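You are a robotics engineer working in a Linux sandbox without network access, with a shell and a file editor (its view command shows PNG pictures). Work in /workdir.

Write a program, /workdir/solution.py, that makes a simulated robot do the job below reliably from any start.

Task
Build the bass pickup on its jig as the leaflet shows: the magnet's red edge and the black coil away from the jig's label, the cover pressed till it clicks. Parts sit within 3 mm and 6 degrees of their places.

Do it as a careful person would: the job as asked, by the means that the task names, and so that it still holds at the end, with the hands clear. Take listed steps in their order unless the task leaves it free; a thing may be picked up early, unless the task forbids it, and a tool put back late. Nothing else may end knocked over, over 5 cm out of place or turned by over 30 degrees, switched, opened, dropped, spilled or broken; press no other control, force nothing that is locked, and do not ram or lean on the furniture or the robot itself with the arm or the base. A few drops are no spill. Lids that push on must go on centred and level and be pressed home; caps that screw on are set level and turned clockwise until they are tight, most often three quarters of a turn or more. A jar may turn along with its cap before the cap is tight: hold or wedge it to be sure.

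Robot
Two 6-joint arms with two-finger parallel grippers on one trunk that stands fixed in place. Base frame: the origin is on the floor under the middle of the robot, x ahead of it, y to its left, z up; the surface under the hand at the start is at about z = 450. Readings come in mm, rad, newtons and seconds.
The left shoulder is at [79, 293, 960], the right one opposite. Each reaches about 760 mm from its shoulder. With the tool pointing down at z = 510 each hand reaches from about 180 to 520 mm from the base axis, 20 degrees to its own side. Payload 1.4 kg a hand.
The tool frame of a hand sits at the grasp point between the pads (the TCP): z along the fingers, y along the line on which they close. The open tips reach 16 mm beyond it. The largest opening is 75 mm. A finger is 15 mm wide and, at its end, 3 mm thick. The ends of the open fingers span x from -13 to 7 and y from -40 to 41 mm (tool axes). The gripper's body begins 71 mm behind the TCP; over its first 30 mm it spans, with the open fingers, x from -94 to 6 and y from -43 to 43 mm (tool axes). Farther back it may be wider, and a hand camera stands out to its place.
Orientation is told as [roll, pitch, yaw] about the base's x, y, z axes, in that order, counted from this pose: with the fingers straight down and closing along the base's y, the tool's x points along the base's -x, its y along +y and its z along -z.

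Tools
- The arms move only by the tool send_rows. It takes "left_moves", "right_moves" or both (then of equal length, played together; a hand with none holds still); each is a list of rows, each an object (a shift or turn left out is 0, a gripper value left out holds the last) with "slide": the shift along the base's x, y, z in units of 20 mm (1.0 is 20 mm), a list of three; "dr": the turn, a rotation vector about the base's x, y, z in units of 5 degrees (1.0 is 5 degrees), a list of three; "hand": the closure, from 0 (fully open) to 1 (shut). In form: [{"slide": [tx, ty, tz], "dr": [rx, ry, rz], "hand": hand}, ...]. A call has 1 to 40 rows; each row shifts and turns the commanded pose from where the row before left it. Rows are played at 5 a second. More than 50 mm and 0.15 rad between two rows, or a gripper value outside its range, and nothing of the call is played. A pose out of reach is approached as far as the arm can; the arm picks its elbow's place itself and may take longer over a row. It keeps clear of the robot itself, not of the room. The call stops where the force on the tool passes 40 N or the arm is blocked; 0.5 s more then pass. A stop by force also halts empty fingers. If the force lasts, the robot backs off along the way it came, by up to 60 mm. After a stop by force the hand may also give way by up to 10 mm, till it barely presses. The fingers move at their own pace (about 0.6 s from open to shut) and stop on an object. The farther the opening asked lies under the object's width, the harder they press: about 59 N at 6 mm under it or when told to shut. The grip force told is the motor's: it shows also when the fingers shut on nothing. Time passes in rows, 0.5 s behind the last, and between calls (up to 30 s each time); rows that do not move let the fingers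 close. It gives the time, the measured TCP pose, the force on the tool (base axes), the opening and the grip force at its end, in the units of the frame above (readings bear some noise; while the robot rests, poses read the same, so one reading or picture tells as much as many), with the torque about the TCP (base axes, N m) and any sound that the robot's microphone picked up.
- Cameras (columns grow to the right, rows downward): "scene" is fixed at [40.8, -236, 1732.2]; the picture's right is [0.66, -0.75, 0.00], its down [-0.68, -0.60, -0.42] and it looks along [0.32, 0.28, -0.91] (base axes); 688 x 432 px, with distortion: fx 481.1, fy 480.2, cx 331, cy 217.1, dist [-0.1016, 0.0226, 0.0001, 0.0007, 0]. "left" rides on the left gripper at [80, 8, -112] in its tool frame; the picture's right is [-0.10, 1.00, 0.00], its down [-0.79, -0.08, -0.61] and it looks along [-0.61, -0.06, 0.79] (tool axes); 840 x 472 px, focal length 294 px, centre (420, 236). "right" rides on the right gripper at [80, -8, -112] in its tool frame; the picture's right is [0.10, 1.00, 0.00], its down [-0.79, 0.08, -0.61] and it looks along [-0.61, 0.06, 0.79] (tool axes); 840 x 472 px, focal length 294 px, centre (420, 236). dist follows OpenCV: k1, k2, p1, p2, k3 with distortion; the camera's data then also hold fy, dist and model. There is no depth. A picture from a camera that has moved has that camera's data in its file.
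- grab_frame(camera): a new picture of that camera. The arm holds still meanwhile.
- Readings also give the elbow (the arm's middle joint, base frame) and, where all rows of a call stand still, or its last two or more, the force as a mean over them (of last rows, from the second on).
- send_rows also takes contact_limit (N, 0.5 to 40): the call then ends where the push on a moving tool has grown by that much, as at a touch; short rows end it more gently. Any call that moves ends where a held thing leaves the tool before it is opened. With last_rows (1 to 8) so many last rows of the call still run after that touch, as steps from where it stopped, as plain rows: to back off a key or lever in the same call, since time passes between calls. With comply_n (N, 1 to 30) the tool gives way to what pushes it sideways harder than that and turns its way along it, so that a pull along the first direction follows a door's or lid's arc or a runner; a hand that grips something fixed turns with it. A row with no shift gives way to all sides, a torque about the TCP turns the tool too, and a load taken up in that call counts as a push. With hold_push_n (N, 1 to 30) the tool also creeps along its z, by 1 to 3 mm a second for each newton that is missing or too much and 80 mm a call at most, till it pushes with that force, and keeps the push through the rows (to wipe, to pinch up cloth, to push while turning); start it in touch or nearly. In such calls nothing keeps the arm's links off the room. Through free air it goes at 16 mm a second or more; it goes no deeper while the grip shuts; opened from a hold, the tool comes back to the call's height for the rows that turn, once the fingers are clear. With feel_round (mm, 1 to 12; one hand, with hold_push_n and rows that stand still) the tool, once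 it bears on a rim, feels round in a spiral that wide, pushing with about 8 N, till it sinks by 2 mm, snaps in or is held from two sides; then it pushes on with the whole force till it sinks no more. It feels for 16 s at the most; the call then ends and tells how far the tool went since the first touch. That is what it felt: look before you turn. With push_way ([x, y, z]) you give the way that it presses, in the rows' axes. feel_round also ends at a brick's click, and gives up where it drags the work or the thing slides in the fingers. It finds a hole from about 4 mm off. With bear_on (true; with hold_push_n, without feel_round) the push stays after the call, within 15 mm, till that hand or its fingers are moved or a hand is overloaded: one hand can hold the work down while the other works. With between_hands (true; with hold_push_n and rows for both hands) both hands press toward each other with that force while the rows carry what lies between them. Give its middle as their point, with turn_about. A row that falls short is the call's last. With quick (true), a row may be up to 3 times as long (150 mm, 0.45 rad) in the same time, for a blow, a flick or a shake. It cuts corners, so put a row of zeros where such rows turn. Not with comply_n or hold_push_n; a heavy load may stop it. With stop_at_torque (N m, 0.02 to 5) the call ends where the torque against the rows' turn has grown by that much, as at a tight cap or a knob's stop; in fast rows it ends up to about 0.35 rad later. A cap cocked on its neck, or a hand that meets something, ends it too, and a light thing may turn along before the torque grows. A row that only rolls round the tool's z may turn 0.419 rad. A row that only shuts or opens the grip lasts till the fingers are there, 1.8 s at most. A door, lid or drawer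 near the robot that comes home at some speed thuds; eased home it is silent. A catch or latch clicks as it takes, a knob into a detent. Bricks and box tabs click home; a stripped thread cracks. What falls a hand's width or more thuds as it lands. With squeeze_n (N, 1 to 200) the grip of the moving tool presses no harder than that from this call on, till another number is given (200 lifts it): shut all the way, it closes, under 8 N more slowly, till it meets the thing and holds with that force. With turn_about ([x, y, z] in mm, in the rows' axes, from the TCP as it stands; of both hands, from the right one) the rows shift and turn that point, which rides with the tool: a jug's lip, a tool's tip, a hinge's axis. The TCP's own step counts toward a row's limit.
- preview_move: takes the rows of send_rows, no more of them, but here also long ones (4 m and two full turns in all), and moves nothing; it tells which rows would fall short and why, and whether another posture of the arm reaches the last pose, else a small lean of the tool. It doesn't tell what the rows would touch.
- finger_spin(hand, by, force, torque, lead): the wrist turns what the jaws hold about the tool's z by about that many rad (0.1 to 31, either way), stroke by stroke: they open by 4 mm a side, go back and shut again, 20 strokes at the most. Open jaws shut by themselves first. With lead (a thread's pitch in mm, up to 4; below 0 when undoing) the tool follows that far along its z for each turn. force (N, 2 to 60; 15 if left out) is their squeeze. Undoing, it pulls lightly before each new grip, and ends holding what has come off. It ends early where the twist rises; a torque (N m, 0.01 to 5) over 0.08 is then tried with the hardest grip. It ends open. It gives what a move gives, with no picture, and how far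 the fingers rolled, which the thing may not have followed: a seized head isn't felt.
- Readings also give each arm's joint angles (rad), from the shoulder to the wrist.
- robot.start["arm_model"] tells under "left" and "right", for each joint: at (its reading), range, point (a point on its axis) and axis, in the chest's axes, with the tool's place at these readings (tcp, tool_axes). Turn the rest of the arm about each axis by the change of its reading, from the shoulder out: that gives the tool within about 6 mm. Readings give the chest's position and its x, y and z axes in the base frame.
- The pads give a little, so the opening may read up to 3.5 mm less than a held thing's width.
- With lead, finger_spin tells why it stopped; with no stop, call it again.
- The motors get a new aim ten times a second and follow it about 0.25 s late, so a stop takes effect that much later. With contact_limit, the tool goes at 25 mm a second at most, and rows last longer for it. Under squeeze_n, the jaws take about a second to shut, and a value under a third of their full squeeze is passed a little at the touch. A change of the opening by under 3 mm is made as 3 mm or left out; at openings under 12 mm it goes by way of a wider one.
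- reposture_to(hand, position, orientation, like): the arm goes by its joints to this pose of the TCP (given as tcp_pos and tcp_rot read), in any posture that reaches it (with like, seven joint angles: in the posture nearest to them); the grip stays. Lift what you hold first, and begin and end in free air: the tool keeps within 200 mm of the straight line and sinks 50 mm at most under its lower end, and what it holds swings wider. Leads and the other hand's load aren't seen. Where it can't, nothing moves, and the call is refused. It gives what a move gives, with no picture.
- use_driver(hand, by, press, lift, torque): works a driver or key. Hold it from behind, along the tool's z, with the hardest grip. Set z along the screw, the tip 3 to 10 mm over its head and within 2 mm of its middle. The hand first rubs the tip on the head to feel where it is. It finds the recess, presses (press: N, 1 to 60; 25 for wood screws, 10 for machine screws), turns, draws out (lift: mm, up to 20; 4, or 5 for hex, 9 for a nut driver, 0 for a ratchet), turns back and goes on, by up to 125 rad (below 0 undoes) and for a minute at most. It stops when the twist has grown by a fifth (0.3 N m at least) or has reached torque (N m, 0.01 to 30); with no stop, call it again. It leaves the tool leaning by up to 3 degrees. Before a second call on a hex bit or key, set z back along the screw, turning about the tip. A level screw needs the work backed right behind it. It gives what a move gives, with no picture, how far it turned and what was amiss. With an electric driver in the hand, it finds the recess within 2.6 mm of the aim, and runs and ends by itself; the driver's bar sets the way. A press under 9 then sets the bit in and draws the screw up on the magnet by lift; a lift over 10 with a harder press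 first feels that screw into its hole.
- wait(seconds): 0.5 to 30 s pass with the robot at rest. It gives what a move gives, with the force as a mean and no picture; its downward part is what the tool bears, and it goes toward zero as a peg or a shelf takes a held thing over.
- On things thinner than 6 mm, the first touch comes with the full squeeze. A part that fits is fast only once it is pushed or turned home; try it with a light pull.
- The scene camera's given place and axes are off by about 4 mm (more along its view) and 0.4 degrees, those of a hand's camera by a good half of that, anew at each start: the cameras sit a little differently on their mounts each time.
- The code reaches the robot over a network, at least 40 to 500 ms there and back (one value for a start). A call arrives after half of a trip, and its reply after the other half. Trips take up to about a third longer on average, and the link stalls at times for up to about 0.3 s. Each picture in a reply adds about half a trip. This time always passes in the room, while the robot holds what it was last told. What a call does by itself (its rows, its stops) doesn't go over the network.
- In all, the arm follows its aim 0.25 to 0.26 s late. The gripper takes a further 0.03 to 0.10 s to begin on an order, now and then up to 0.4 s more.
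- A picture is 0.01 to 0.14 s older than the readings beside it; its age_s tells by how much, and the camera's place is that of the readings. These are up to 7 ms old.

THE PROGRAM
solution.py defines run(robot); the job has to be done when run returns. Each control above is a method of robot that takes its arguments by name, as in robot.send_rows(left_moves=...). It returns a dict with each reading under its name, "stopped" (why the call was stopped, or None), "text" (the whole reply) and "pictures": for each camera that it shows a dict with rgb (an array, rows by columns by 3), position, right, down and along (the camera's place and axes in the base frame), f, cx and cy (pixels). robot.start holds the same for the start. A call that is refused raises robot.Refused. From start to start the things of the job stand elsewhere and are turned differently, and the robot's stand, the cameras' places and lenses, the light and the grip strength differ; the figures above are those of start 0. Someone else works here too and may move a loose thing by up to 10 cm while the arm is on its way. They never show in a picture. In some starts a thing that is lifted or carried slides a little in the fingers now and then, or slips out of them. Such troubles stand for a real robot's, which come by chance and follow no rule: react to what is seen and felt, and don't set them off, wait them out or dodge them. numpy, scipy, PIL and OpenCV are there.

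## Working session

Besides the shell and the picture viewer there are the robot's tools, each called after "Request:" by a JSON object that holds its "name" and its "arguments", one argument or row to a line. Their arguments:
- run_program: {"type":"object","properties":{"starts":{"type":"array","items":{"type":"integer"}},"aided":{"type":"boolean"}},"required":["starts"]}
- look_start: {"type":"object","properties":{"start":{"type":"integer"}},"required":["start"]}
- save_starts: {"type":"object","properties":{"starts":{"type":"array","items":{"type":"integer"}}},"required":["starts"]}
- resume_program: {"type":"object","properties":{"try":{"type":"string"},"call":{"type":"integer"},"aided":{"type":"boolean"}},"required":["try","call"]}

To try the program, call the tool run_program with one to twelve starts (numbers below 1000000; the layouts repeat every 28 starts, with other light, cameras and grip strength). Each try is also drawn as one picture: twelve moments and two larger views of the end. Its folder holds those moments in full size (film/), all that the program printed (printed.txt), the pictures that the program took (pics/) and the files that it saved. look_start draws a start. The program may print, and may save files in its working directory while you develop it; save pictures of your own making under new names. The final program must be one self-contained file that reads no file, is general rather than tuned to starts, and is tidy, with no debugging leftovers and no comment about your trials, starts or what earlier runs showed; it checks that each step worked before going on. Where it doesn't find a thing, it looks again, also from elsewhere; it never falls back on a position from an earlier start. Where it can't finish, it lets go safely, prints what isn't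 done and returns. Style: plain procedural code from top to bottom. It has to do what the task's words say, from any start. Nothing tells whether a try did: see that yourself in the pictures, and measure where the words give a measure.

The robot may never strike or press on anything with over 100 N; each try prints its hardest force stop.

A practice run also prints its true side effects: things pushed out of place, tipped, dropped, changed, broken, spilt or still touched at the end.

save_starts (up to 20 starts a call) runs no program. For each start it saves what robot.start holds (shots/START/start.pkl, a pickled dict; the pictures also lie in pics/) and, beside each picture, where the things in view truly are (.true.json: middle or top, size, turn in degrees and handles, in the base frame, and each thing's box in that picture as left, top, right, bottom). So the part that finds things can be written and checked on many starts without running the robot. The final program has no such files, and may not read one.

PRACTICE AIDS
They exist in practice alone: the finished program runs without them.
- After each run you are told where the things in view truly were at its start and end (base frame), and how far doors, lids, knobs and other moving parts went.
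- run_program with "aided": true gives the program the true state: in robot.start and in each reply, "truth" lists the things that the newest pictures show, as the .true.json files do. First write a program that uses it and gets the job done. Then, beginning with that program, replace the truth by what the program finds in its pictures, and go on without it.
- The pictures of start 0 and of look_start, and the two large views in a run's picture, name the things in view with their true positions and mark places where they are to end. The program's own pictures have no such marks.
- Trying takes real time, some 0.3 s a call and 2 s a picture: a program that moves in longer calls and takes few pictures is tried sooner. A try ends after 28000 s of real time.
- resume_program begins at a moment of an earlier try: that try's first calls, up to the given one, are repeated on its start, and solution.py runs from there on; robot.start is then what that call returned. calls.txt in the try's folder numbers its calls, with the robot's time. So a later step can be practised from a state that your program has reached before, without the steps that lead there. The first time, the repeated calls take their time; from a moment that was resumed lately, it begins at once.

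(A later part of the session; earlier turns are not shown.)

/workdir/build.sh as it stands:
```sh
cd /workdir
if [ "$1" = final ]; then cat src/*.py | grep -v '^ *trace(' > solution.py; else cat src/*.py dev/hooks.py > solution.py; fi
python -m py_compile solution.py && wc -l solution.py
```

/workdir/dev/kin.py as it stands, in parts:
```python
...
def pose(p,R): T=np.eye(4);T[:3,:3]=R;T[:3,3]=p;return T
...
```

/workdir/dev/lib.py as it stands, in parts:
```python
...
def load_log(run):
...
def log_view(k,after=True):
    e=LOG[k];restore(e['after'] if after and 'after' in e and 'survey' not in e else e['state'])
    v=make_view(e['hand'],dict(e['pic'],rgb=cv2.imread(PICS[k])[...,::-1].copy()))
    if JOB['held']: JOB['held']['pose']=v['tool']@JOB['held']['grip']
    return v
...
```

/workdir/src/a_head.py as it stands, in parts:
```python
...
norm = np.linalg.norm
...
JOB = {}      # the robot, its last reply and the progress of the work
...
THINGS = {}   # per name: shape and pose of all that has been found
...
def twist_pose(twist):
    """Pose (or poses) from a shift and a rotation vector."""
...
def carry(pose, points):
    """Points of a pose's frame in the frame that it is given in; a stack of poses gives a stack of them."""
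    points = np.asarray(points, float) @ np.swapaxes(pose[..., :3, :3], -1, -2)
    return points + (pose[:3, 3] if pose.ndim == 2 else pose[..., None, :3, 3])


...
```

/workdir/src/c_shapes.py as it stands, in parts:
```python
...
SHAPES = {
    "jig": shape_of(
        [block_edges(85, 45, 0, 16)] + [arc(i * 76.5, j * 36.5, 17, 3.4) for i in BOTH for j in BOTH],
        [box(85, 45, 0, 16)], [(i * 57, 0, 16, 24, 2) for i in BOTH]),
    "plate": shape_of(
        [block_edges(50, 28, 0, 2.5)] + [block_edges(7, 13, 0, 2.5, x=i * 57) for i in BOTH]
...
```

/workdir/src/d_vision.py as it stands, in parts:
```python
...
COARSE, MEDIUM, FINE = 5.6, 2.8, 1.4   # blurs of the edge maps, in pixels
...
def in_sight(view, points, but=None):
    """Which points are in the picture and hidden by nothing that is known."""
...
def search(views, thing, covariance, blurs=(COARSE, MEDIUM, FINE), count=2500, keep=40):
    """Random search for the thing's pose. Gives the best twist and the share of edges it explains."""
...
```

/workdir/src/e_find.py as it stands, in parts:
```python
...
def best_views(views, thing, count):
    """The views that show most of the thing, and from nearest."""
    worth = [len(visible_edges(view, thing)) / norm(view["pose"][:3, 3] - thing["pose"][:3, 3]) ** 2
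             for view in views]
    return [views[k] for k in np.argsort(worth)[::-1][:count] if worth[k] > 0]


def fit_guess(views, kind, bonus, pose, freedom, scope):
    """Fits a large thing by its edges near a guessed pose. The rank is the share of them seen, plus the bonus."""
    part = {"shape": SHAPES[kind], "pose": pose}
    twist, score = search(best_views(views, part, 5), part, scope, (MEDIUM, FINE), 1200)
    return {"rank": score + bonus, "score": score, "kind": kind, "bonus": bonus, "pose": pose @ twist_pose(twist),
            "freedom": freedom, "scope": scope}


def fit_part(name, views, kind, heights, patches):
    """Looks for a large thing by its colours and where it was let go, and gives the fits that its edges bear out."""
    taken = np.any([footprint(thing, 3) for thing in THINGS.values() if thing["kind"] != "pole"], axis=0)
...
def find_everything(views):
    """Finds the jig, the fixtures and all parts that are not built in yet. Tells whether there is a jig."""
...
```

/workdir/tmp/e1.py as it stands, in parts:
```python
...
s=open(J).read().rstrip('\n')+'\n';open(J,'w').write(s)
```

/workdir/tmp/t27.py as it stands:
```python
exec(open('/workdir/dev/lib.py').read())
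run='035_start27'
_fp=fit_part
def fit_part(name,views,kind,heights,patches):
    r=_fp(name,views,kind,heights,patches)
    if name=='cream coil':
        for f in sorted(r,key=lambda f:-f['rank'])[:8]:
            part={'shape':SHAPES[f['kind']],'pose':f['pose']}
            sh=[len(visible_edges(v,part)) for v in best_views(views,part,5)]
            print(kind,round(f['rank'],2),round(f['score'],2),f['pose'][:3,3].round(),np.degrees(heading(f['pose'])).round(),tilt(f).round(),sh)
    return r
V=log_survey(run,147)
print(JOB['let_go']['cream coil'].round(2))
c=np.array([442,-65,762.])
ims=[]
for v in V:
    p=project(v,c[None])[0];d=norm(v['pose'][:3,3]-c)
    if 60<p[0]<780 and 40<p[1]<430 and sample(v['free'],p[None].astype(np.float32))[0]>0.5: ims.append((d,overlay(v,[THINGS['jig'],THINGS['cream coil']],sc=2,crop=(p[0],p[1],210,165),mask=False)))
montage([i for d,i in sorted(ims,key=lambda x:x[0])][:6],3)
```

View /workdir/tmp/a.png

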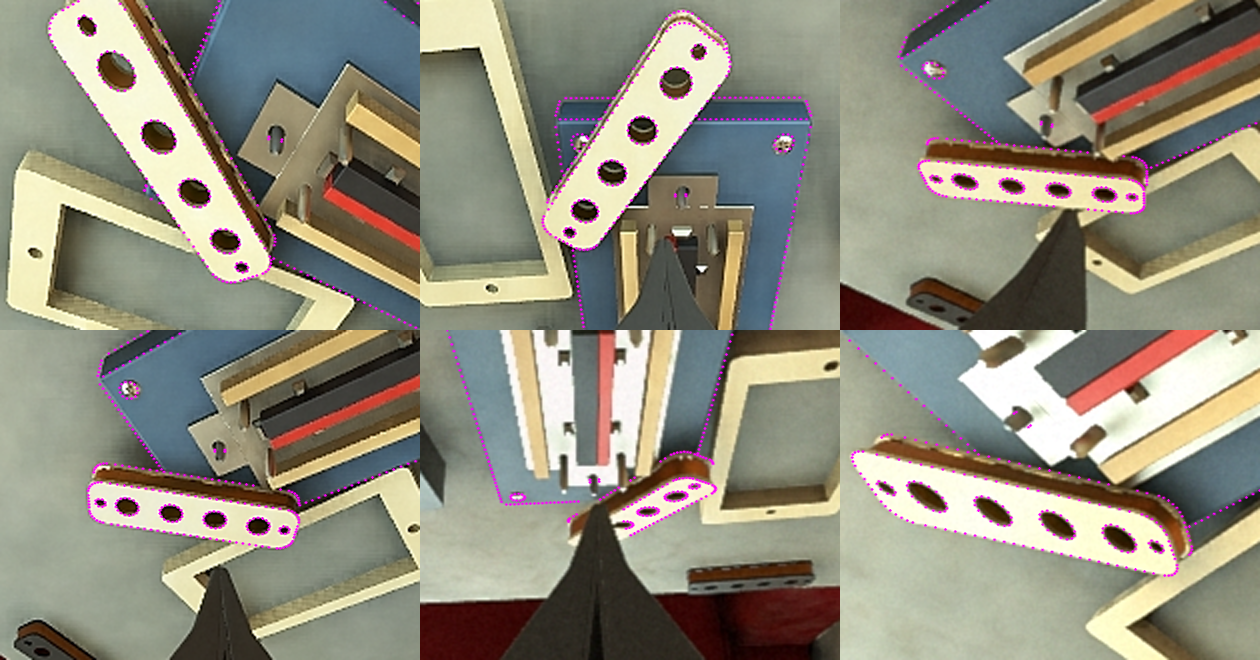

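```bash
cd /workdir && python - <<'E'
p='/workdir/src/e_find.py';s=open(p).read()
old='''    """Fits a large thing by its edges near a guessed pose. The rank is the share of them seen, plus the bonus."""
    part = {"shape": SHAPES[kind], "pose": pose}
    twist, score = search(best_views(views, part, 5), part, scope, (MEDIUM, FINE), 1200)
'''
new='''    """Fits a large thing by its edges near a guessed pose. The rank is the share of them seen, plus the bonus.

    A fit counts less where most of the thing would be hidden in every view.
    """
    part = {"shape": SHAPES[kind], "pose": pose}
    views, points = best_views(views, part, 5), carry(pose, SHAPES[kind]["edges"][:, :3])
    twist, score = search(views, part, scope, (MEDIUM, FINE), 1200)
    score *= min(max((in_sight(view, points).mean() for view in views), default=0) / 0.4, 1)
'''
assert old in s;open(p,'w').write(s.replace(old,new))
E
python tmp/t27.py 2>&1 | head -20
cat > tmp/reg.py <<'E'
exec(open('/workdir/dev/lib.py').read())
import re
cv2.setNumThreads(1)
_fg=fit_guess;LOW=[]
def find_part2(name,views):
    _fpart(name,views)
    if name in THINGS:
        t=THINGS[name];pts=carry(t['pose'],t['shape']['edges'][:,:3])
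        LOW.append((name,round(max(in_sight(v,pts,t).mean() for v in best_views(views,t,5)),2)))
_fpart=find_part;find_part=find_part2
for run in sys.argv[1:]:
    for l in open(f'/workdir/runs/{run}/out.txt'):
        m=re.search(r'SURVEY#(\d+)',l)
        if not m: continue
        last=int(m[1]);LOW.clear()
        L,_=load_log(run);V=[log_view(k,False) for k in range(last-27,last+1)]
        JOB.update(L[last].get('job',{'let_go':{}}));find_everything(V)
        old=L[last]['after'][0]
        d={n:round(float(norm(t['pose'][:3,3]-old[n]['pose'][:3,3])),1) if n in old else 'new' for n,t in THINGS.items() if t['kind']!='pole'}
        print(run,last,'diff',{n:x for n,x in d.items() if x=='new' or x>2},'gone',[n for n in old if n not in THINGS and 'pole' not in n],'min sight',min(LOW,key=lambda x:x[1],default=None),flush=True)
E
(timeout 550 python tmp/reg.py 035_start0 035_start13 035_start17 035_start18 035_start2 > tmp/r1.txt 2>&1 &
timeout 550 python tmp/reg.py 035_start20 035_start6 034_start59 034_start66 033_start37 033_start49 > tmp/r2.txt 2>&1; wait); cat tmp/r1.txt tmp/r2.txt
```

```text
coil 1.01 0.78 [443. -74. 757.] -127.0 4.0 [210, 211, 101, 211, 204]
coil 0.99 0.76 [443. -74. 756.] -126.0 4.0 [210, 211, 100, 211, 204]
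coil 0.99 0.74 [444. -75. 756.] -127.0 3.0 [210, 212, 101, 210, 205]
coil 0.99 0.74 [443. -74. 756.] -127.0 5.0 [211, 211, 100, 212, 205]
coil 0.96 0.73 [443. -74. 756.] -127.0 4.0 [210, 211, 101, 210, 204]
coil 0.95 0.72 [443. -74. 756.] -127.0 3.0 [210, 212, 101, 210, 204]
coil 0.76 0.53 [432. -90. 755.] -127.0 3.0 [212, 165, 211, 73, 206]
coil 0.75 0.52 [432. -90. 755.] -127.0 3.0 [212, 166, 212, 72, 207]
coil on edge 0.98 0.61 [298. -19. 740.] 4.0 0.0 [16, 19, 19, 19, 19]
coil on edge 0.91 0.55 [296. -19. 740.] 5.0 0.0 [46, 36, 29, 16, 29]
coil on edge 0.78 0.53 [441. -10. 763.] -92.0 33.0 [183, 117, 178, 112, 88]
coil on edge 0.76 0.53 [441. -13. 763.] -93.0 33.0 [194, 196, 114, 108, 88]
coil on edge 0.72 0.49 [440. -22. 765.] -93.0 32.0 [161, 189, 122, 184, 105]
coil on edge 0.7 0.47 [443.  -7. 761.] -93.0 34.0 [164, 163, 102, 88, 102]
rest:0.81 cover:0.78 ring:0.81 black c:0.78 cream c:0.78^ pole 1:0.62 pole 2:0.60 pole 3:0.59 pole 4:0.55 pole 5:0.51 pole 6:0.48 pole 7:0.48 pole 8:0.47
[[ -0.63   0.77   0.02 440.18]
 [ -0.77  -0.63   0.02 -48.78]
 [  0.03  -0.     1.   797.86]
 [  0.     0.     0.     1.  ]]
035_start0 27 diff {} gone [] min sight ('rest', np.float64(0.91))
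035_start0 72 diff {} gone [] min sight ('cover', np.float64(1.0))
035_start13 27 diff {} gone [] min sight ('rack', np.float64(1.0))
035_start13 83 diff {} gone [] min sight ('cover', np.float64(1.0))
035_start17 27 diff {} gone [] min sight ('rack', np.float64(1.0))
035_start17 71 diff {} gone [] min sight ('cover', np.float64(1.0))
035_start18 27 diff {} gone [] min sight ('rack', np.float64(0.95))
035_start18 70 diff {} gone [] min sight ('cover', np.float64(1.0))
035_start2 27 diff {} gone [] min sight ('rack', np.float64(1.0))
035_start2 60 diff {} gone [] min sight ('cover', np.float64(1.0))
035_start2 92 diff {} gone [] min sight ('cover', np.float64(1.0))
035_start20 27 diff {} gone [] min sight ('rack', np.float64(0.99))
035_start20 70 diff {} gone [] min sight ('ring', np.float64(0.99))
035_start6 27 diff {} gone [] min sight ('rack', np.float64(1.0))
035_start6 70 diff {} gone [] min sight ('cover', np.float64(1.0))
034_start59 27 diff {} gone [] min sight ('rack', np.float64(1.0))
034_start59 60 diff {} gone [] min sight ('cover', np.float64(1.0))
034_start59 100 diff {} gone [] min sight ('cover', np.float64(1.0))
034_start66 27 diff {} gone [] min sight ('rest', np.float64(0.52))
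034_start66 212 diff {} gone [] min sight ('ring', np.float64(1.0))
033_start37 27 diff {} gone [] min sight ('rest', np.float64(0.49))
033_start49 27 diff {} gone [] min sight ('ring', np.float64(0.99))
```

```bash
cd /workdir && python - <<'E'
p='/workdir/src/e_find.py';s=open(p).read()
a=s.index('    views, points = best_views(views, part, 5), carry(pose');b=s.index('def fit_part(')
new='''    views = best_views(views, part, 5)
    twist, score = search(views, part, scope, (MEDIUM, FINE), 1200)
    pose = pose @ twist_pose(twist)
    shares = [in_sight(view, carry(pose, SHAPES[kind]["edges"][:, :3])).mean() for view in views]
    score *= min(max(shares, default=0) / 0.4, 1)
    return {"rank": score + bonus, "score": score, "kind": kind, "bonus": bonus, "pose": pose, "freedom": freedom,
            "scope": scope}


'''
open(p,'w').write(s[:a]+new+s[b:])
E
sed -n '/^def fit_guess/,/^def fit_part/p' src/e_find.py; python tmp/t27.py 2>&1 | head -16
```

```text
def fit_guess(views, kind, bonus, pose, freedom, scope):
    """Fits a large thing by its edges near a guessed pose. The rank is the share of them seen, plus the bonus.

    A fit counts less where most of the thing would be hidden in every view.
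    """
    part = {"shape": SHAPES[kind], "pose": pose}
    views = best_views(views, part, 5)
    twist, score = search(views, part, scope, (MEDIUM, FINE), 1200)
    pose = pose @ twist_pose(twist)
    shares = [in_sight(view, carry(pose, SHAPES[kind]["edges"][:, :3])).mean() for view in views]
    score *= min(max(shares, default=0) / 0.4, 1)
    return {"rank": score + bonus, "score": score, "kind": kind, "bonus": bonus, "pose": pose, "freedom": freedom,
            "scope": scope}


def fit_part(name, views, kind, heights, patches):
coil 1.01 0.78 [443. -74. 757.] -127.0 4.0 [210, 211, 101, 211, 204]
coil 0.99 0.76 [443. -74. 756.] -126.0 4.0 [210, 211, 100, 211, 204]
coil 0.99 0.74 [444. -75. 756.] -127.0 3.0 [210, 212, 101, 210, 205]
coil 0.99 0.74 [443. -74. 756.] -127.0 5.0 [211, 211, 100, 212, 205]
coil 0.96 0.73 [443. -74. 756.] -127.0 4.0 [210, 211, 101, 210, 204]
coil 0.95 0.72 [443. -74. 756.] -127.0 3.0 [210, 212, 101, 210, 204]
coil 0.76 0.53 [432. -90. 755.] -127.0 3.0 [212, 165, 211, 73, 206]
coil 0.75 0.52 [432. -90. 755.] -127.0 3.0 [212, 166, 212, 72, 207]
coil on edge 0.78 0.53 [441. -10. 763.] -92.0 33.0 [183, 117, 178, 112, 88]
coil on edge 0.76 0.53 [441. -13. 763.] -93.0 33.0 [194, 196, 114, 108, 88]
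coil on edge 0.72 0.49 [440. -22. 765.] -93.0 32.0 [161, 189, 122, 184, 105]
coil on edge 0.7 0.47 [443.  -7. 761.] -93.0 34.0 [164, 163, 102, 88, 102]
rest:0.81 cover:0.78 ring:0.81 black c:0.78 cream c:0.78^ pole 1:0.62 pole 2:0.60 pole 3:0.59 pole 4:0.55 pole 5:0.51 pole 6:0.48 pole 7:0.48 pole 8:0.47
[[ -0.63   0.77   0.02 440.18]
 [ -0.77  -0.63   0.02 -48.78]
 [  0.03  -0.     1.   797.86]
```

```bash
cd /workdir && cat runs/035_start13/out.txt | cut -c1-200 | sed -n '45,75p'; cat src/g_act.py
```

```text
  348   look#52 dtool [ 0.   0.1 -0.2] score 0.78 moved [ 0. -0.  0.  0. -0.  0.] | 1 miss 0.7 high 0.4 tilt 0.9
  353   look#53 dtool [-0.4 -0.1 -0.2] score 0.75 moved [-0.  -0.1 -0.  -0.  -0.  -0. ] | 0 miss 1.6 high 0.7 tilt 0.4
  355   look#54 dtool [-0.2 -0.   0.2] score 0.78 moved [ 0.1 -0.  -0.  -0.  -0.  -0. ] | 1 miss 0.3 high 0.4 tilt 0.7
  363  pick True open 22.30 off [0.1 0.  0.4 0.  0.7 0. ]
  363   look#55 dtool [ 0.2 -0.   0.4] held 0.64 [-0.  -0.   0.   0.   0.2  0.3]
  379 TIPPED cream coil 7 [439.79 249.66 765.83]
  542 SURVEY#83 True rest:0.81 cover:0.73 ring:0.82 black c:0.80 cream c:0.69 pole 1:0.56 pole 2:0.56 pole 3:0.52 pole 4:0.52 pole 5:0.52 pole 6:0.38 pole 7:0.38 pole 8:0.40^
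  542  built plate:0.01 magnet:0.01
  578 PLAN cream coil  left 2.54 (439,266) yaw-40 lean15 tip [10.  0.  4.] skew 0.00 open 41
  583   look#84 dtool [ 0.  -0.1  0. ] score 0.70 moved [-0.  -0.3  0.  -0.   0.   0.1]
  589   look#85 dtool [ 0.3 -0.3  0.2] score 0.73 moved [ 0.1  0.   0.   0.  -0.   0. ] | 0 miss 2.0 high 1.2 tilt 0.1
  593   look#86 dtool [ 0.1  0.2 -0. ] score 0.73 moved [ 0.1 -0.1  0.   0.   0.  -0. ] | 0 miss 1.6 high 3.3 tilt 0.2
  602   dip True 2.29 [-2.35  0.67 -3.69] [0.8, -0.4, -0.4]
  602   look#87 dtool [-0.  0. -0.] score 0.72 moved [-0.  0.  0.  0. -0.  0.] | 1 miss 1.0 high -0.4 tilt 0.3
  610  pick True open 22.30 off [ 0.8 -0.  -0.6  0.  -0.3  0. ]
  610   look#88 dtool [-0.   0.1  0.1] held 0.63 [-0.1  0.  -0.1 -0.  -0.1 -0. ]
  610  to ('plate', True, '(453,-23) yaw-90 lean15')
  615   look#89 dtool [-0.2  0.4 -0.6] held 0.72 [-0.1  0.  -0.  -0.  -0.1 -0. ]
  620   look#90 dtool [-0.2 -0.3  0.2] held 0.70 [-0.1  0.  -0.1 -0.  -0.1 -0. ] | 0 miss 1.3 high -0.3 tilt 0.3
  622   look#91 dtool [ 0.3 -0.  -0.3] held 0.71 [-0.   0.  -0.1 -0.  -0.1 -0.1] | 1 miss 1.1 high -0.2 tilt 0.4
  625   look#92 dtool [-0.   0.1  0.2] held 0.69 [-0.1 -0.  -0.1 -0.  -0.2 -0.1] | 2 miss 1.2 high 0.0 tilt 0.7
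  627   look#93 dtool [-0.1 -0.3 -0.1] held 0.70 [-0.1  0.  -0.1 -0.  -0.1 -0. ] | 3 miss 1.5 high -0.1 tilt 0.3
  630   look#94 dtool [0.3 0.  0.1] held 0.69 [-0.1  0.  -0.1 -0.  -0.1 -0. ] | 4 miss 1.5 high -0.1 tilt 0.3
  632   look#95 dtool [-0.1  0.4 -0. ] held 0.71 [-0.1 -0.  -0.  -0.  -0.2 -0.1] | 5 miss 0.6 high 0.1 tilt 0.4
  643   dip True 5.57 [-1.28  1.25 -5.12] [1.7, -2.2, 0.4]
  646   look#96 dtool [ 0.7 -0.  -0.2] held 0.73 [-0.1  0.  -0.  -0.  -0.2  0. ]
  646   enter True [-0.2 -0.3  0.3  0.3  0.1 -0. ] [3.9, -2.5, 2.2]
  653  place True
  653   look#97 dtool [-0.1  0.   0.1] score 0.69 moved [-0.  -0.3  0.4  0.7  0.2 -0.1]
  653  SEATED cream coil True [-0.  -0.3  0.3  0.7  0.2 -0.1]
Traceback (most recent call last):
# ---------------------------------------------------------------- looking and handling

SURVEY = (   # for the left hand: x, y, z, yaw and lean
    (260, 270, 880, 0, -8), (260, 80, 880, 0, -8), (380, 90, 880, 0, -3), (380, 290, 880, 0, -5),
    (500, 290, 870, 0, 0), (530, 110, 870, -10, 15), (540, 230, 860, -80, 10), (420, 130, 910, -90, 0),
    (290, 130, 880, -80, 10), (430, 150, 870, 55, 0), (430, 60, 850, -90, 10), (420, 30, 840, -80, 30),
    (420, 40, 850, -20, 20), (400, 40, 880, 40, 15))
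CARRY_Z = BENCH_Z + 56                      # everything on the bench is lower than this
HOVER = 4.0                                 # height over its guides at which a part is lined up
ENTRY_AIMS = (0, 0, 0.8, -0.8, 1.6, -1.6)   # along the line of sight, where the camera judges worst
PRESENT = {"pole": 0.15}                    # the share of its edges that shows a thing to be there
IN_HAND = spread([0.5, 0.15, 1.0], [0.5, 2.0, 0.5])
SLIPPED = spread([2.5, 0.3, 2.5], [0.7, 5.0, 0.7])


def lowest_point(hand, tool):
    points = gripper_at(tool, ARMS[hand]["opening"])
    if JOB["held"]:
        corners = box_corners(JOB["held"]["shape"]["boxes"]).reshape(-1, 3)
        points = np.vstack([points, carry(tool @ JOB["held"]["grip"], corners)])
    return points[:, 2].min()


def raised(hand, tool):
    """The pose above this one at which the hand and its load clear everything."""
    return shift(z=max(CARRY_Z - lowest_point(hand, tool), 0)) @ tool


def swing_to(hand, pose, opening=None):
    """Moves over everything on the bench, evenly in the joints."""
    if lowest_point(hand, tool_pose(hand)) < CARRY_Z - 6:
        slide_to(hand, raised(hand, tool_pose(hand)), 8)
    ARMS[hand]["bias"] = np.zeros(6)
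    here, there = true_joints(hand), joints_for(hand, pose)
    if np.isnan(there).any():
        return False
    count = 2 + int(max(1.6 * row_size(row_between(tool_at(hand, here), pose)), abs(there - here).max() / 0.1))
    path = np.linspace(here, there, count + 1)[1:]
    higher = joints_for(hand, np.array([raised(hand, tool_at(hand, q)) for q in path]))
    return follow(hand, np.where(np.isnan(higher).any(1)[:, None], path, higher), opening)


def park(hand):
    swing_to(hand, hand_pose(270, SIDE[hand] * 420, 970, 0, 0), FULL_OPENING)


def use(hand):
    """Clears the other hand away."""
    for other in SIDE:
        if other != hand and tool_pose(other)[2, 3] < 950:
            park(other)


def take_view(hand):
    reply = JOB["robot"].grab_frame(camera=hand)
    listen(reply)
    return make_view(hand, reply["pictures"][hand])


def survey():
    """Tours the bench with both cameras, each time a little differently, and gives the views."""
    views = []
    for hand, side in SIDE.items():
        use(hand)
        for k, stop in enumerate(SURVEY):
            x, y, z, yaw, lean = stop + RNG.uniform(-1, 1, 5) * [10, 25, 5, 10, 3] * (JOB["setbacks"] > 0)
            swing_to(hand, hand_pose(x, side * y, z, rad(side * yaw), rad(lean)), FULL_OPENING * (k % 4 == 0))
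            views.append(take_view(hand))
    return views


def near_things(view):
    return [thing for thing in THINGS.values()
            if thing is not JOB["held"] and norm(thing["pose"][:3, 3] - view["pose"][:3, 3]) < 380]


def fit_held(view):
    """Measures how the held thing lies in the fingers, unless the camera is level with it."""
    held, tool, bias = JOB["held"], view["tool"], view["bias"]
    eye = carry(inv(held["first grip"]), camera_mount(view["hand"])[:3, 3])
    if held["kind"] != "pole" and eye[2] - held["shape"]["size"][2] < 0.2 * norm(eye):
        held.update(pose=tool @ held["grip"], score=0.0)
        return
    view["bias"] = np.zeros(6)
    place_view(view)
    inward = twist_map(inv(held["first grip"]))
    held.update(pose=view["tool"] @ held["grip"], prior=view["tool"] @ held["first grip"],
                spread=inward @ IN_HAND @ inward.T)
    twist, held["score"] = search([view], held, inward @ SLIPPED @ inward.T, (MEDIUM, FINE), 600, 20)
    held["pose"] = held["pose"] @ twist_pose(twist)
    adjust([view], [held], (2, 1.5, 1.5), looseness=1e-3)
    held["grip"] = inv(view["tool"]) @ held["pose"]
    view["bias"] = bias
    place_view(view)
    held["pose"] = tool @ held["grip"]


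def look(hand, sought=None, scope=1.0):
    """Takes a picture and corrects by it the hand's pose, the held thing's and that of a sought thing.

    Gives the share of the sought thing's edges that the picture shows.
    """
    view = JOB["view"] = take_view(hand)
    if JOB["held"]:
        fit_held(view)
    adjust([view], [thing for thing in near_things(view) if thing is not sought], (5, 3, 2, 1.5), looseness=3)
    score = 0.0
    if sought:
        twist, score = search([view], sought, sought["freedom"] * 0.1 * scope ** 2 + KNOWN, (MEDIUM, FINE), 900, 25)
        if score > PRESENT.get(sought["kind"], 0.45):
            sought["pose"] = sought["pose"] @ twist_pose(twist)
            sought["spread"] = sought["freedom"]
            adjust([view], near_things(view), (2, 1.5), looseness=3)
            settle(sought)
    ARMS[hand]["bias"] = view["bias"]
    if JOB["held"]:
        JOB["held"]["pose"] = view["tool"] @ JOB["held"]["grip"]
    return score


def still_there(hand, thing, scope=1.0):
    return look(hand, thing, scope) > PRESENT.get(thing["kind"], 0.45)


def holding(hand):
    """Whether the fingers' opening still fits the held thing; if not, it counts as lost."""
    if JOB["held"] and not -4.5 < ARMS[hand]["opening"] - JOB["held"]["width"] < 2.5:
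        JOB["let_go"][JOB["held"]["name"]] = work_pose(hand)
        JOB["held"] = None
    return JOB["held"] is not None


def hover_over(hand, pose, height):
    """Slides the work frame to this height over a pose, on the line that the shoulder takes down to it."""
    q = joints_for(hand, pose @ inv(work_frame()))
    if np.isnan(q).any():
        return False
    q[1] += height / joint_effects(hand, q)[1, 2]
    return slide_to(hand, tool_at(hand, q))


def line_up(hand, base, offset, hover, tolerance, slack):
    """Looks and nudges until the work frame hovers so high over a pose, on the line that the shoulder takes to it.

    The pose is an offset from a base thing. The tolerance holds across that line, the slack along it; both
    are eased from look to look. Tells whether they were met.
    """
    held = JOB["held"]
    span = 20 if not held else held["shape"]["size"][0] * (held["kind"] != "pole")
    blocked = 0
    for count in range(24):
        if held:
            look(hand)
        if blocked > 2 or not (holding(hand) if held else still_there(hand, base, 0.5)):
            return False
        goal, here = base["pose"] @ offset, work_pose(hand)
        turn = Rotation.from_matrix(goal[:3, :3] @ here[:3, :3].T).as_rotvec()
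        effects = joint_effects(hand, true_joints(hand)) * [1, 1, 1, span] * STEERED[:, None]
        change = np.linalg.lstsq(effects.T, np.r_[(goal - here)[:3, 3], span * turn[2]], rcond=None)[0]
        across = change[3:] @ effects[3:]
        across -= effects[1] * across[2] / effects[1, 2]
        miss, high, ease = norm(across[:2]) + abs(across[3]), (here - goal)[2, 3] - hover, 1.06 ** count
        trace(count, miss, high, turn, across)
        if miss > 9 or norm(turn[:2]) > rad(3.5) * ease:
            hover_over(hand, goal, hover)
        elif abs(high) > slack * ease:
            blocked += not dip(hand, high - np.sign(high)) and high > 0
        elif miss > tolerance * ease:
            needed = abs(change) * norm(effects, axis=1) > 0.35 * tolerance * ease
            nudge(hand, np.clip(change, -0.012, 0.012) * needed * WRIST)
        else:
            return True
    return False


def pick(thing, plan):
    """Looks at the thing, straddles it, looks again and grips it. Tells whether it is held."""
    hand, approach = plan["hand"], plan["approach"]
    thing["pose"] = plan["pose"]
    settle(thing)
    use(hand)
    if not swing_to(hand, raised(hand, thing["pose"] @ approach), plan["opening"]):
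        return False
    if not still_there(hand, thing):
        return False
    top = carry(thing["pose"], box_corners(thing["shape"]["boxes"]).reshape(-1, 3))[:, 2].max()
    for height, tolerance, slack in ((top + 5 - lowest_point(hand, thing["pose"] @ approach), plan["gap"] / 3, 3.5),
                                     (0, 1.2, 2.2 if thing["kind"] == "pole" else 1.4)):
        tool = shift(z=height) @ thing["pose"] @ approach
        slide_to(hand, tool)
        if not line_up(hand, thing, inv(thing["pose"]) @ tool @ work_frame(), 0, tolerance, slack):
            return False
    off = pose_twist(inv(work_pose(hand)) @ thing["pose"] @ approach @ work_frame())
    grip = work_frame() @ twist_pose(off * [1, 0, 1, 0, 1, 0]) @ inv(plan["grasp"] @ work_frame())
    set_fingers(hand, 0)
    thing.update({"grip": grip, "first grip": grip, "width": plan["width"], "hand": hand, "home": thing["pose"]})
    JOB["held"] = thing
    if holding(hand):
        slide_to(hand, raised(hand, tool_pose(hand)), 6)
    return holding(hand)


def height_over(hand, base, offset):
    """How high the held thing's underside is over its place."""
    return (inv(base["pose"] @ offset) @ work_pose(hand))[2, 3]


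def tool_for(base, offset, height):
    return base["pose"] @ offset @ shift(z=height) @ inv(work_frame())


def lower_on(hand, base, offset, step):
    """Lines the held thing up over its guides and lowers it onto them. Tells whether it went on."""
    entry = offset @ shift(z=step["entry"])
    return (hover_over(hand, base["pose"] @ entry, HOVER + 1)
            and line_up(hand, base, entry, HOVER, step["tolerance"], 2.7)
            and dip(hand, height_over(hand, base, entry) + 1.5))


def hook_on(hand, base, offset, step):
    """Hooks the held frame's far corner over its guide, draws it against the guide and lowers the rest.

    Tells whether it went on.
    """
    entry = offset @ shift(z=step["entry"])
    q, axes = joints_for(hand, tool_for(base, entry, 0)), (base["pose"] @ entry)[:2, :2]
    gripped = inv(work_frame())[:2, 3] / JOB["held"]["shape"]["size"][:2]
    corners = [np.array([i, j]) for i in BOTH for j in BOTH if gripped @ [i, j] < 0]
    corner = min(corners, key=lambda corner: abs(wrist_move(hand, q, axes @ corner * -9)[1] - 1))
    hooked = entry @ twist_pose([*4 * corner, 0, -corner[1] * rad(4.5), corner[0] * rad(2.7), 0])
    if not (hover_over(hand, base["pose"] @ hooked, 9) and line_up(hand, base, hooked, 8, step["tolerance"], 2.5)):
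        return False
    beyond = base["pose"] @ entry @ shift(*-5 * corner)
    strokes = 1 + int(max(wrist_move(hand, q, axes @ corner * -9)[1], 0) / 3)
    for stroke in range(strokes, 1, -1):
        dip(hand, height_over(hand, base, entry) - 2)
        draw(hand, (beyond - work_pose(hand))[:3, 3] / stroke)
    dip(hand, height_over(hand, base, entry) - 2)
    for _ in range(3):
        draw(hand, (beyond - work_pose(hand))[:3, 3])
        if dip(hand, height_over(hand, base, entry) + 1.5):
            return True
        dip(hand, -0.8)
    return False


def enter(hand, base, offset, step):
    """Sets the held thing on its guides and takes it down them. Tells whether it is seen to have gone down."""
    if not (hook_on if step["kind"] == "ring" else lower_on)(hand, base, offset, step):
        return False
    slide_to(hand, tool_for(base, offset, step["drop"] - 1.5), 2)
    look(hand)
    return holding(hand) and height_over(hand, base, offset) < (step["entry"] + step["drop"]) / 2 + 0.5


def let_go(hand, pose):
    """Opens the fingers as far as there is room, and lifts them away. The thing is expected to stay at the pose."""
    held = JOB["held"]
    openings = np.minimum(held["width"] + np.array([10, 7, 5]), FULL_OPENING)
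    room = clearance(np.tile(shift(z=2) @ tool_pose(hand), (3, 1, 1)), openings, held)
    JOB["let_go"][held["name"]] = work_pose(hand)
    set_fingers(hand, openings[np.minimum(room, 1).argmax()])
    JOB["held"] = None
    held.update(pose=pose, freedom=STANDING if held["kind"] == "pole" else ON_BENCH)
    settle(held)
    if is_on_edge(held):
        slide_to(hand, tool_pose(hand) @ shift(z=-25))
    slide_to(hand, raised(hand, tool_pose(hand)), 5)


def place(hand, offset, step):
    """Sets the held thing on the guides of its step and lets go. Tells whether it got there."""
    held, base = JOB["held"], THINGS[step["on"]]
    if not swing_to(hand, raised(hand, tool_for(base, offset, step["entry"] + 10))):
        return False
    for aside in ENTRY_AIMS:
        if not holding(hand):
            return False
        look(hand)
        if enter(hand, base, offset @ shift(*aside * held["grip"][0, :2]), step):
            let_go(hand, base["pose"] @ offset)
            return True
        if holding(hand):
            slide_to(hand, shift(z=step["entry"] + 12 - height_over(hand, base, offset)) @ tool_pose(hand))
    return False


def set_down(hand, spots):
    """Lays the held thing on the first spot that can be reached, or else on whatever is below it.

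    Tells whether it lies on one of the spots.
    """
    for spot in spots:
        if holding(hand) and within_reach(hand, spot @ inv(work_frame())):
            if swing_to(hand, raised(hand, spot @ inv(work_frame()))):
                look(hand)
                if holding(hand) and slide_to(hand, shift(z=-1.5) @ spot @ inv(work_frame())) and holding(hand):
                    let_go(hand, spot)
                    return True
    if holding(hand):
        dip(hand, lowest_point(hand, tool_pose(hand)) - BENCH_Z)
    if holding(hand):
        let_go(hand, work_pose(hand))
    return False


def push_home(thing, force):
    """Presses on the thing's highest part with shut fingertips. Gives the hand that did it, or None."""
    boxes = thing["shape"]["boxes"]
    boxes = boxes[(boxes[:, 3:5] - boxes[:, :2]).min(1) > 5]
    tops = np.c_[(boxes[:, :2] + boxes[:, 3:5]) / 2, boxes[:, 5]]
    spot = tops[carry(thing["pose"], tops)[:, 2].argmax()]
    offsets = [hand_pose(*spot, rad(yaw), rad(lean)) for yaw in range(0, 360, 15) for lean in range(-10, 31, 5)]
    options = []
    for hand in SIDE:
        for offset in offsets:
            tool = tool_for(thing, offset, 0)
            cost, q = pose_cost(hand, (shift(z=6) @ tool)[None], 0)[0], joints_for(hand, tool)
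            if np.isfinite(cost) and not np.isnan(q).any():
                options.append((cost + abs(joint_effects(hand, q)[3:, 2]).max() / 20, hand, offset))
    if not options:
        return None
    _, hand, offset = min(options, key=lambda option: option[0])
    use(hand)
    swing_to(hand, raised(hand, tool_for(thing, offset, 0)), 0)
    look(hand)
    if hover_over(hand, thing["pose"] @ offset, 8) and line_up(hand, thing, offset, 6, 1.5, 3):
        dip(hand, 10)
        press(hand, force)
    slide_to(hand, raised(hand, tool_pose(hand)), 5)
    set_fingers(hand, FULL_OPENING)
    return hand
```

```bash
cd /workdir && (timeout 500 python tmp/reg.py 035_start0 035_start18 034_start66 > tmp/r1.txt 2>&1 &
timeout 500 python tmp/reg.py 035_start20 033_start37 034_start59 > tmp/r2.txt 2>&1; wait); cat tmp/r1.txt tmp/r2.txt; sh build.sh final && python dev/lint.py; grep -n "hook\|trace\|pickle\|open(" solution.py | head; md5sum solution.py
```

```text
035_start0 27 diff {} gone [] min sight ('rest', np.float64(0.91))
035_start0 72 diff {} gone [] min sight ('cover', np.float64(1.0))
035_start18 27 diff {} gone [] min sight ('rack', np.float64(0.95))
035_start18 70 diff {} gone [] min sight ('cover', np.float64(1.0))
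034_start66 27 diff {} gone [] min sight ('rest', np.float64(0.52))
034_start66 212 diff {} gone [] min sight ('ring', np.float64(1.0))
035_start20 27 diff {} gone [] min sight ('rack', np.float64(0.99))
035_start20 70 diff {} gone [] min sight ('ring', np.float64(0.99))
033_start37 27 diff {} gone [] min sight ('rest', np.float64(0.5))
034_start59 27 diff {} gone [] min sight ('rack', np.float64(1.0))
034_start59 60 diff {} gone [] min sight ('cover', np.float64(1.0))
034_start59 100 diff {} gone [] min sight ('cover', np.float64(1.0))
1986 solution.py
blank lines before line
unused run
['left', 'xyz', '_joint angles', 'click', 'snap', '_opening', 'arm_model', 'point', 'chest position', 'stopped', 'out of reach', 'down', 'along', 'position', 'magnet on edge', 'coil on edge', 'cover on edge', 'cx', 'cy', 'ij', 'on edge', 'would fall short']
1987 lines
1756:def hook_on(hand, base, offset, step):
1766:    hooked = entry @ twist_pose([*4 * corner, 0, -corner[1] * rad(4.5), corner[0] * rad(2.7), 0])
1767:    if not (hover_over(hand, base["pose"] @ hooked, 9) and line_up(hand, base, hooked, 8, step["tolerance"], 2.5)):
1785:    if not (hook_on if step["kind"] == "ring" else lower_on)(hand, base, offset, step):
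8b06f0e0d103d1a8eb2654f38a8a3974  solution.py
```

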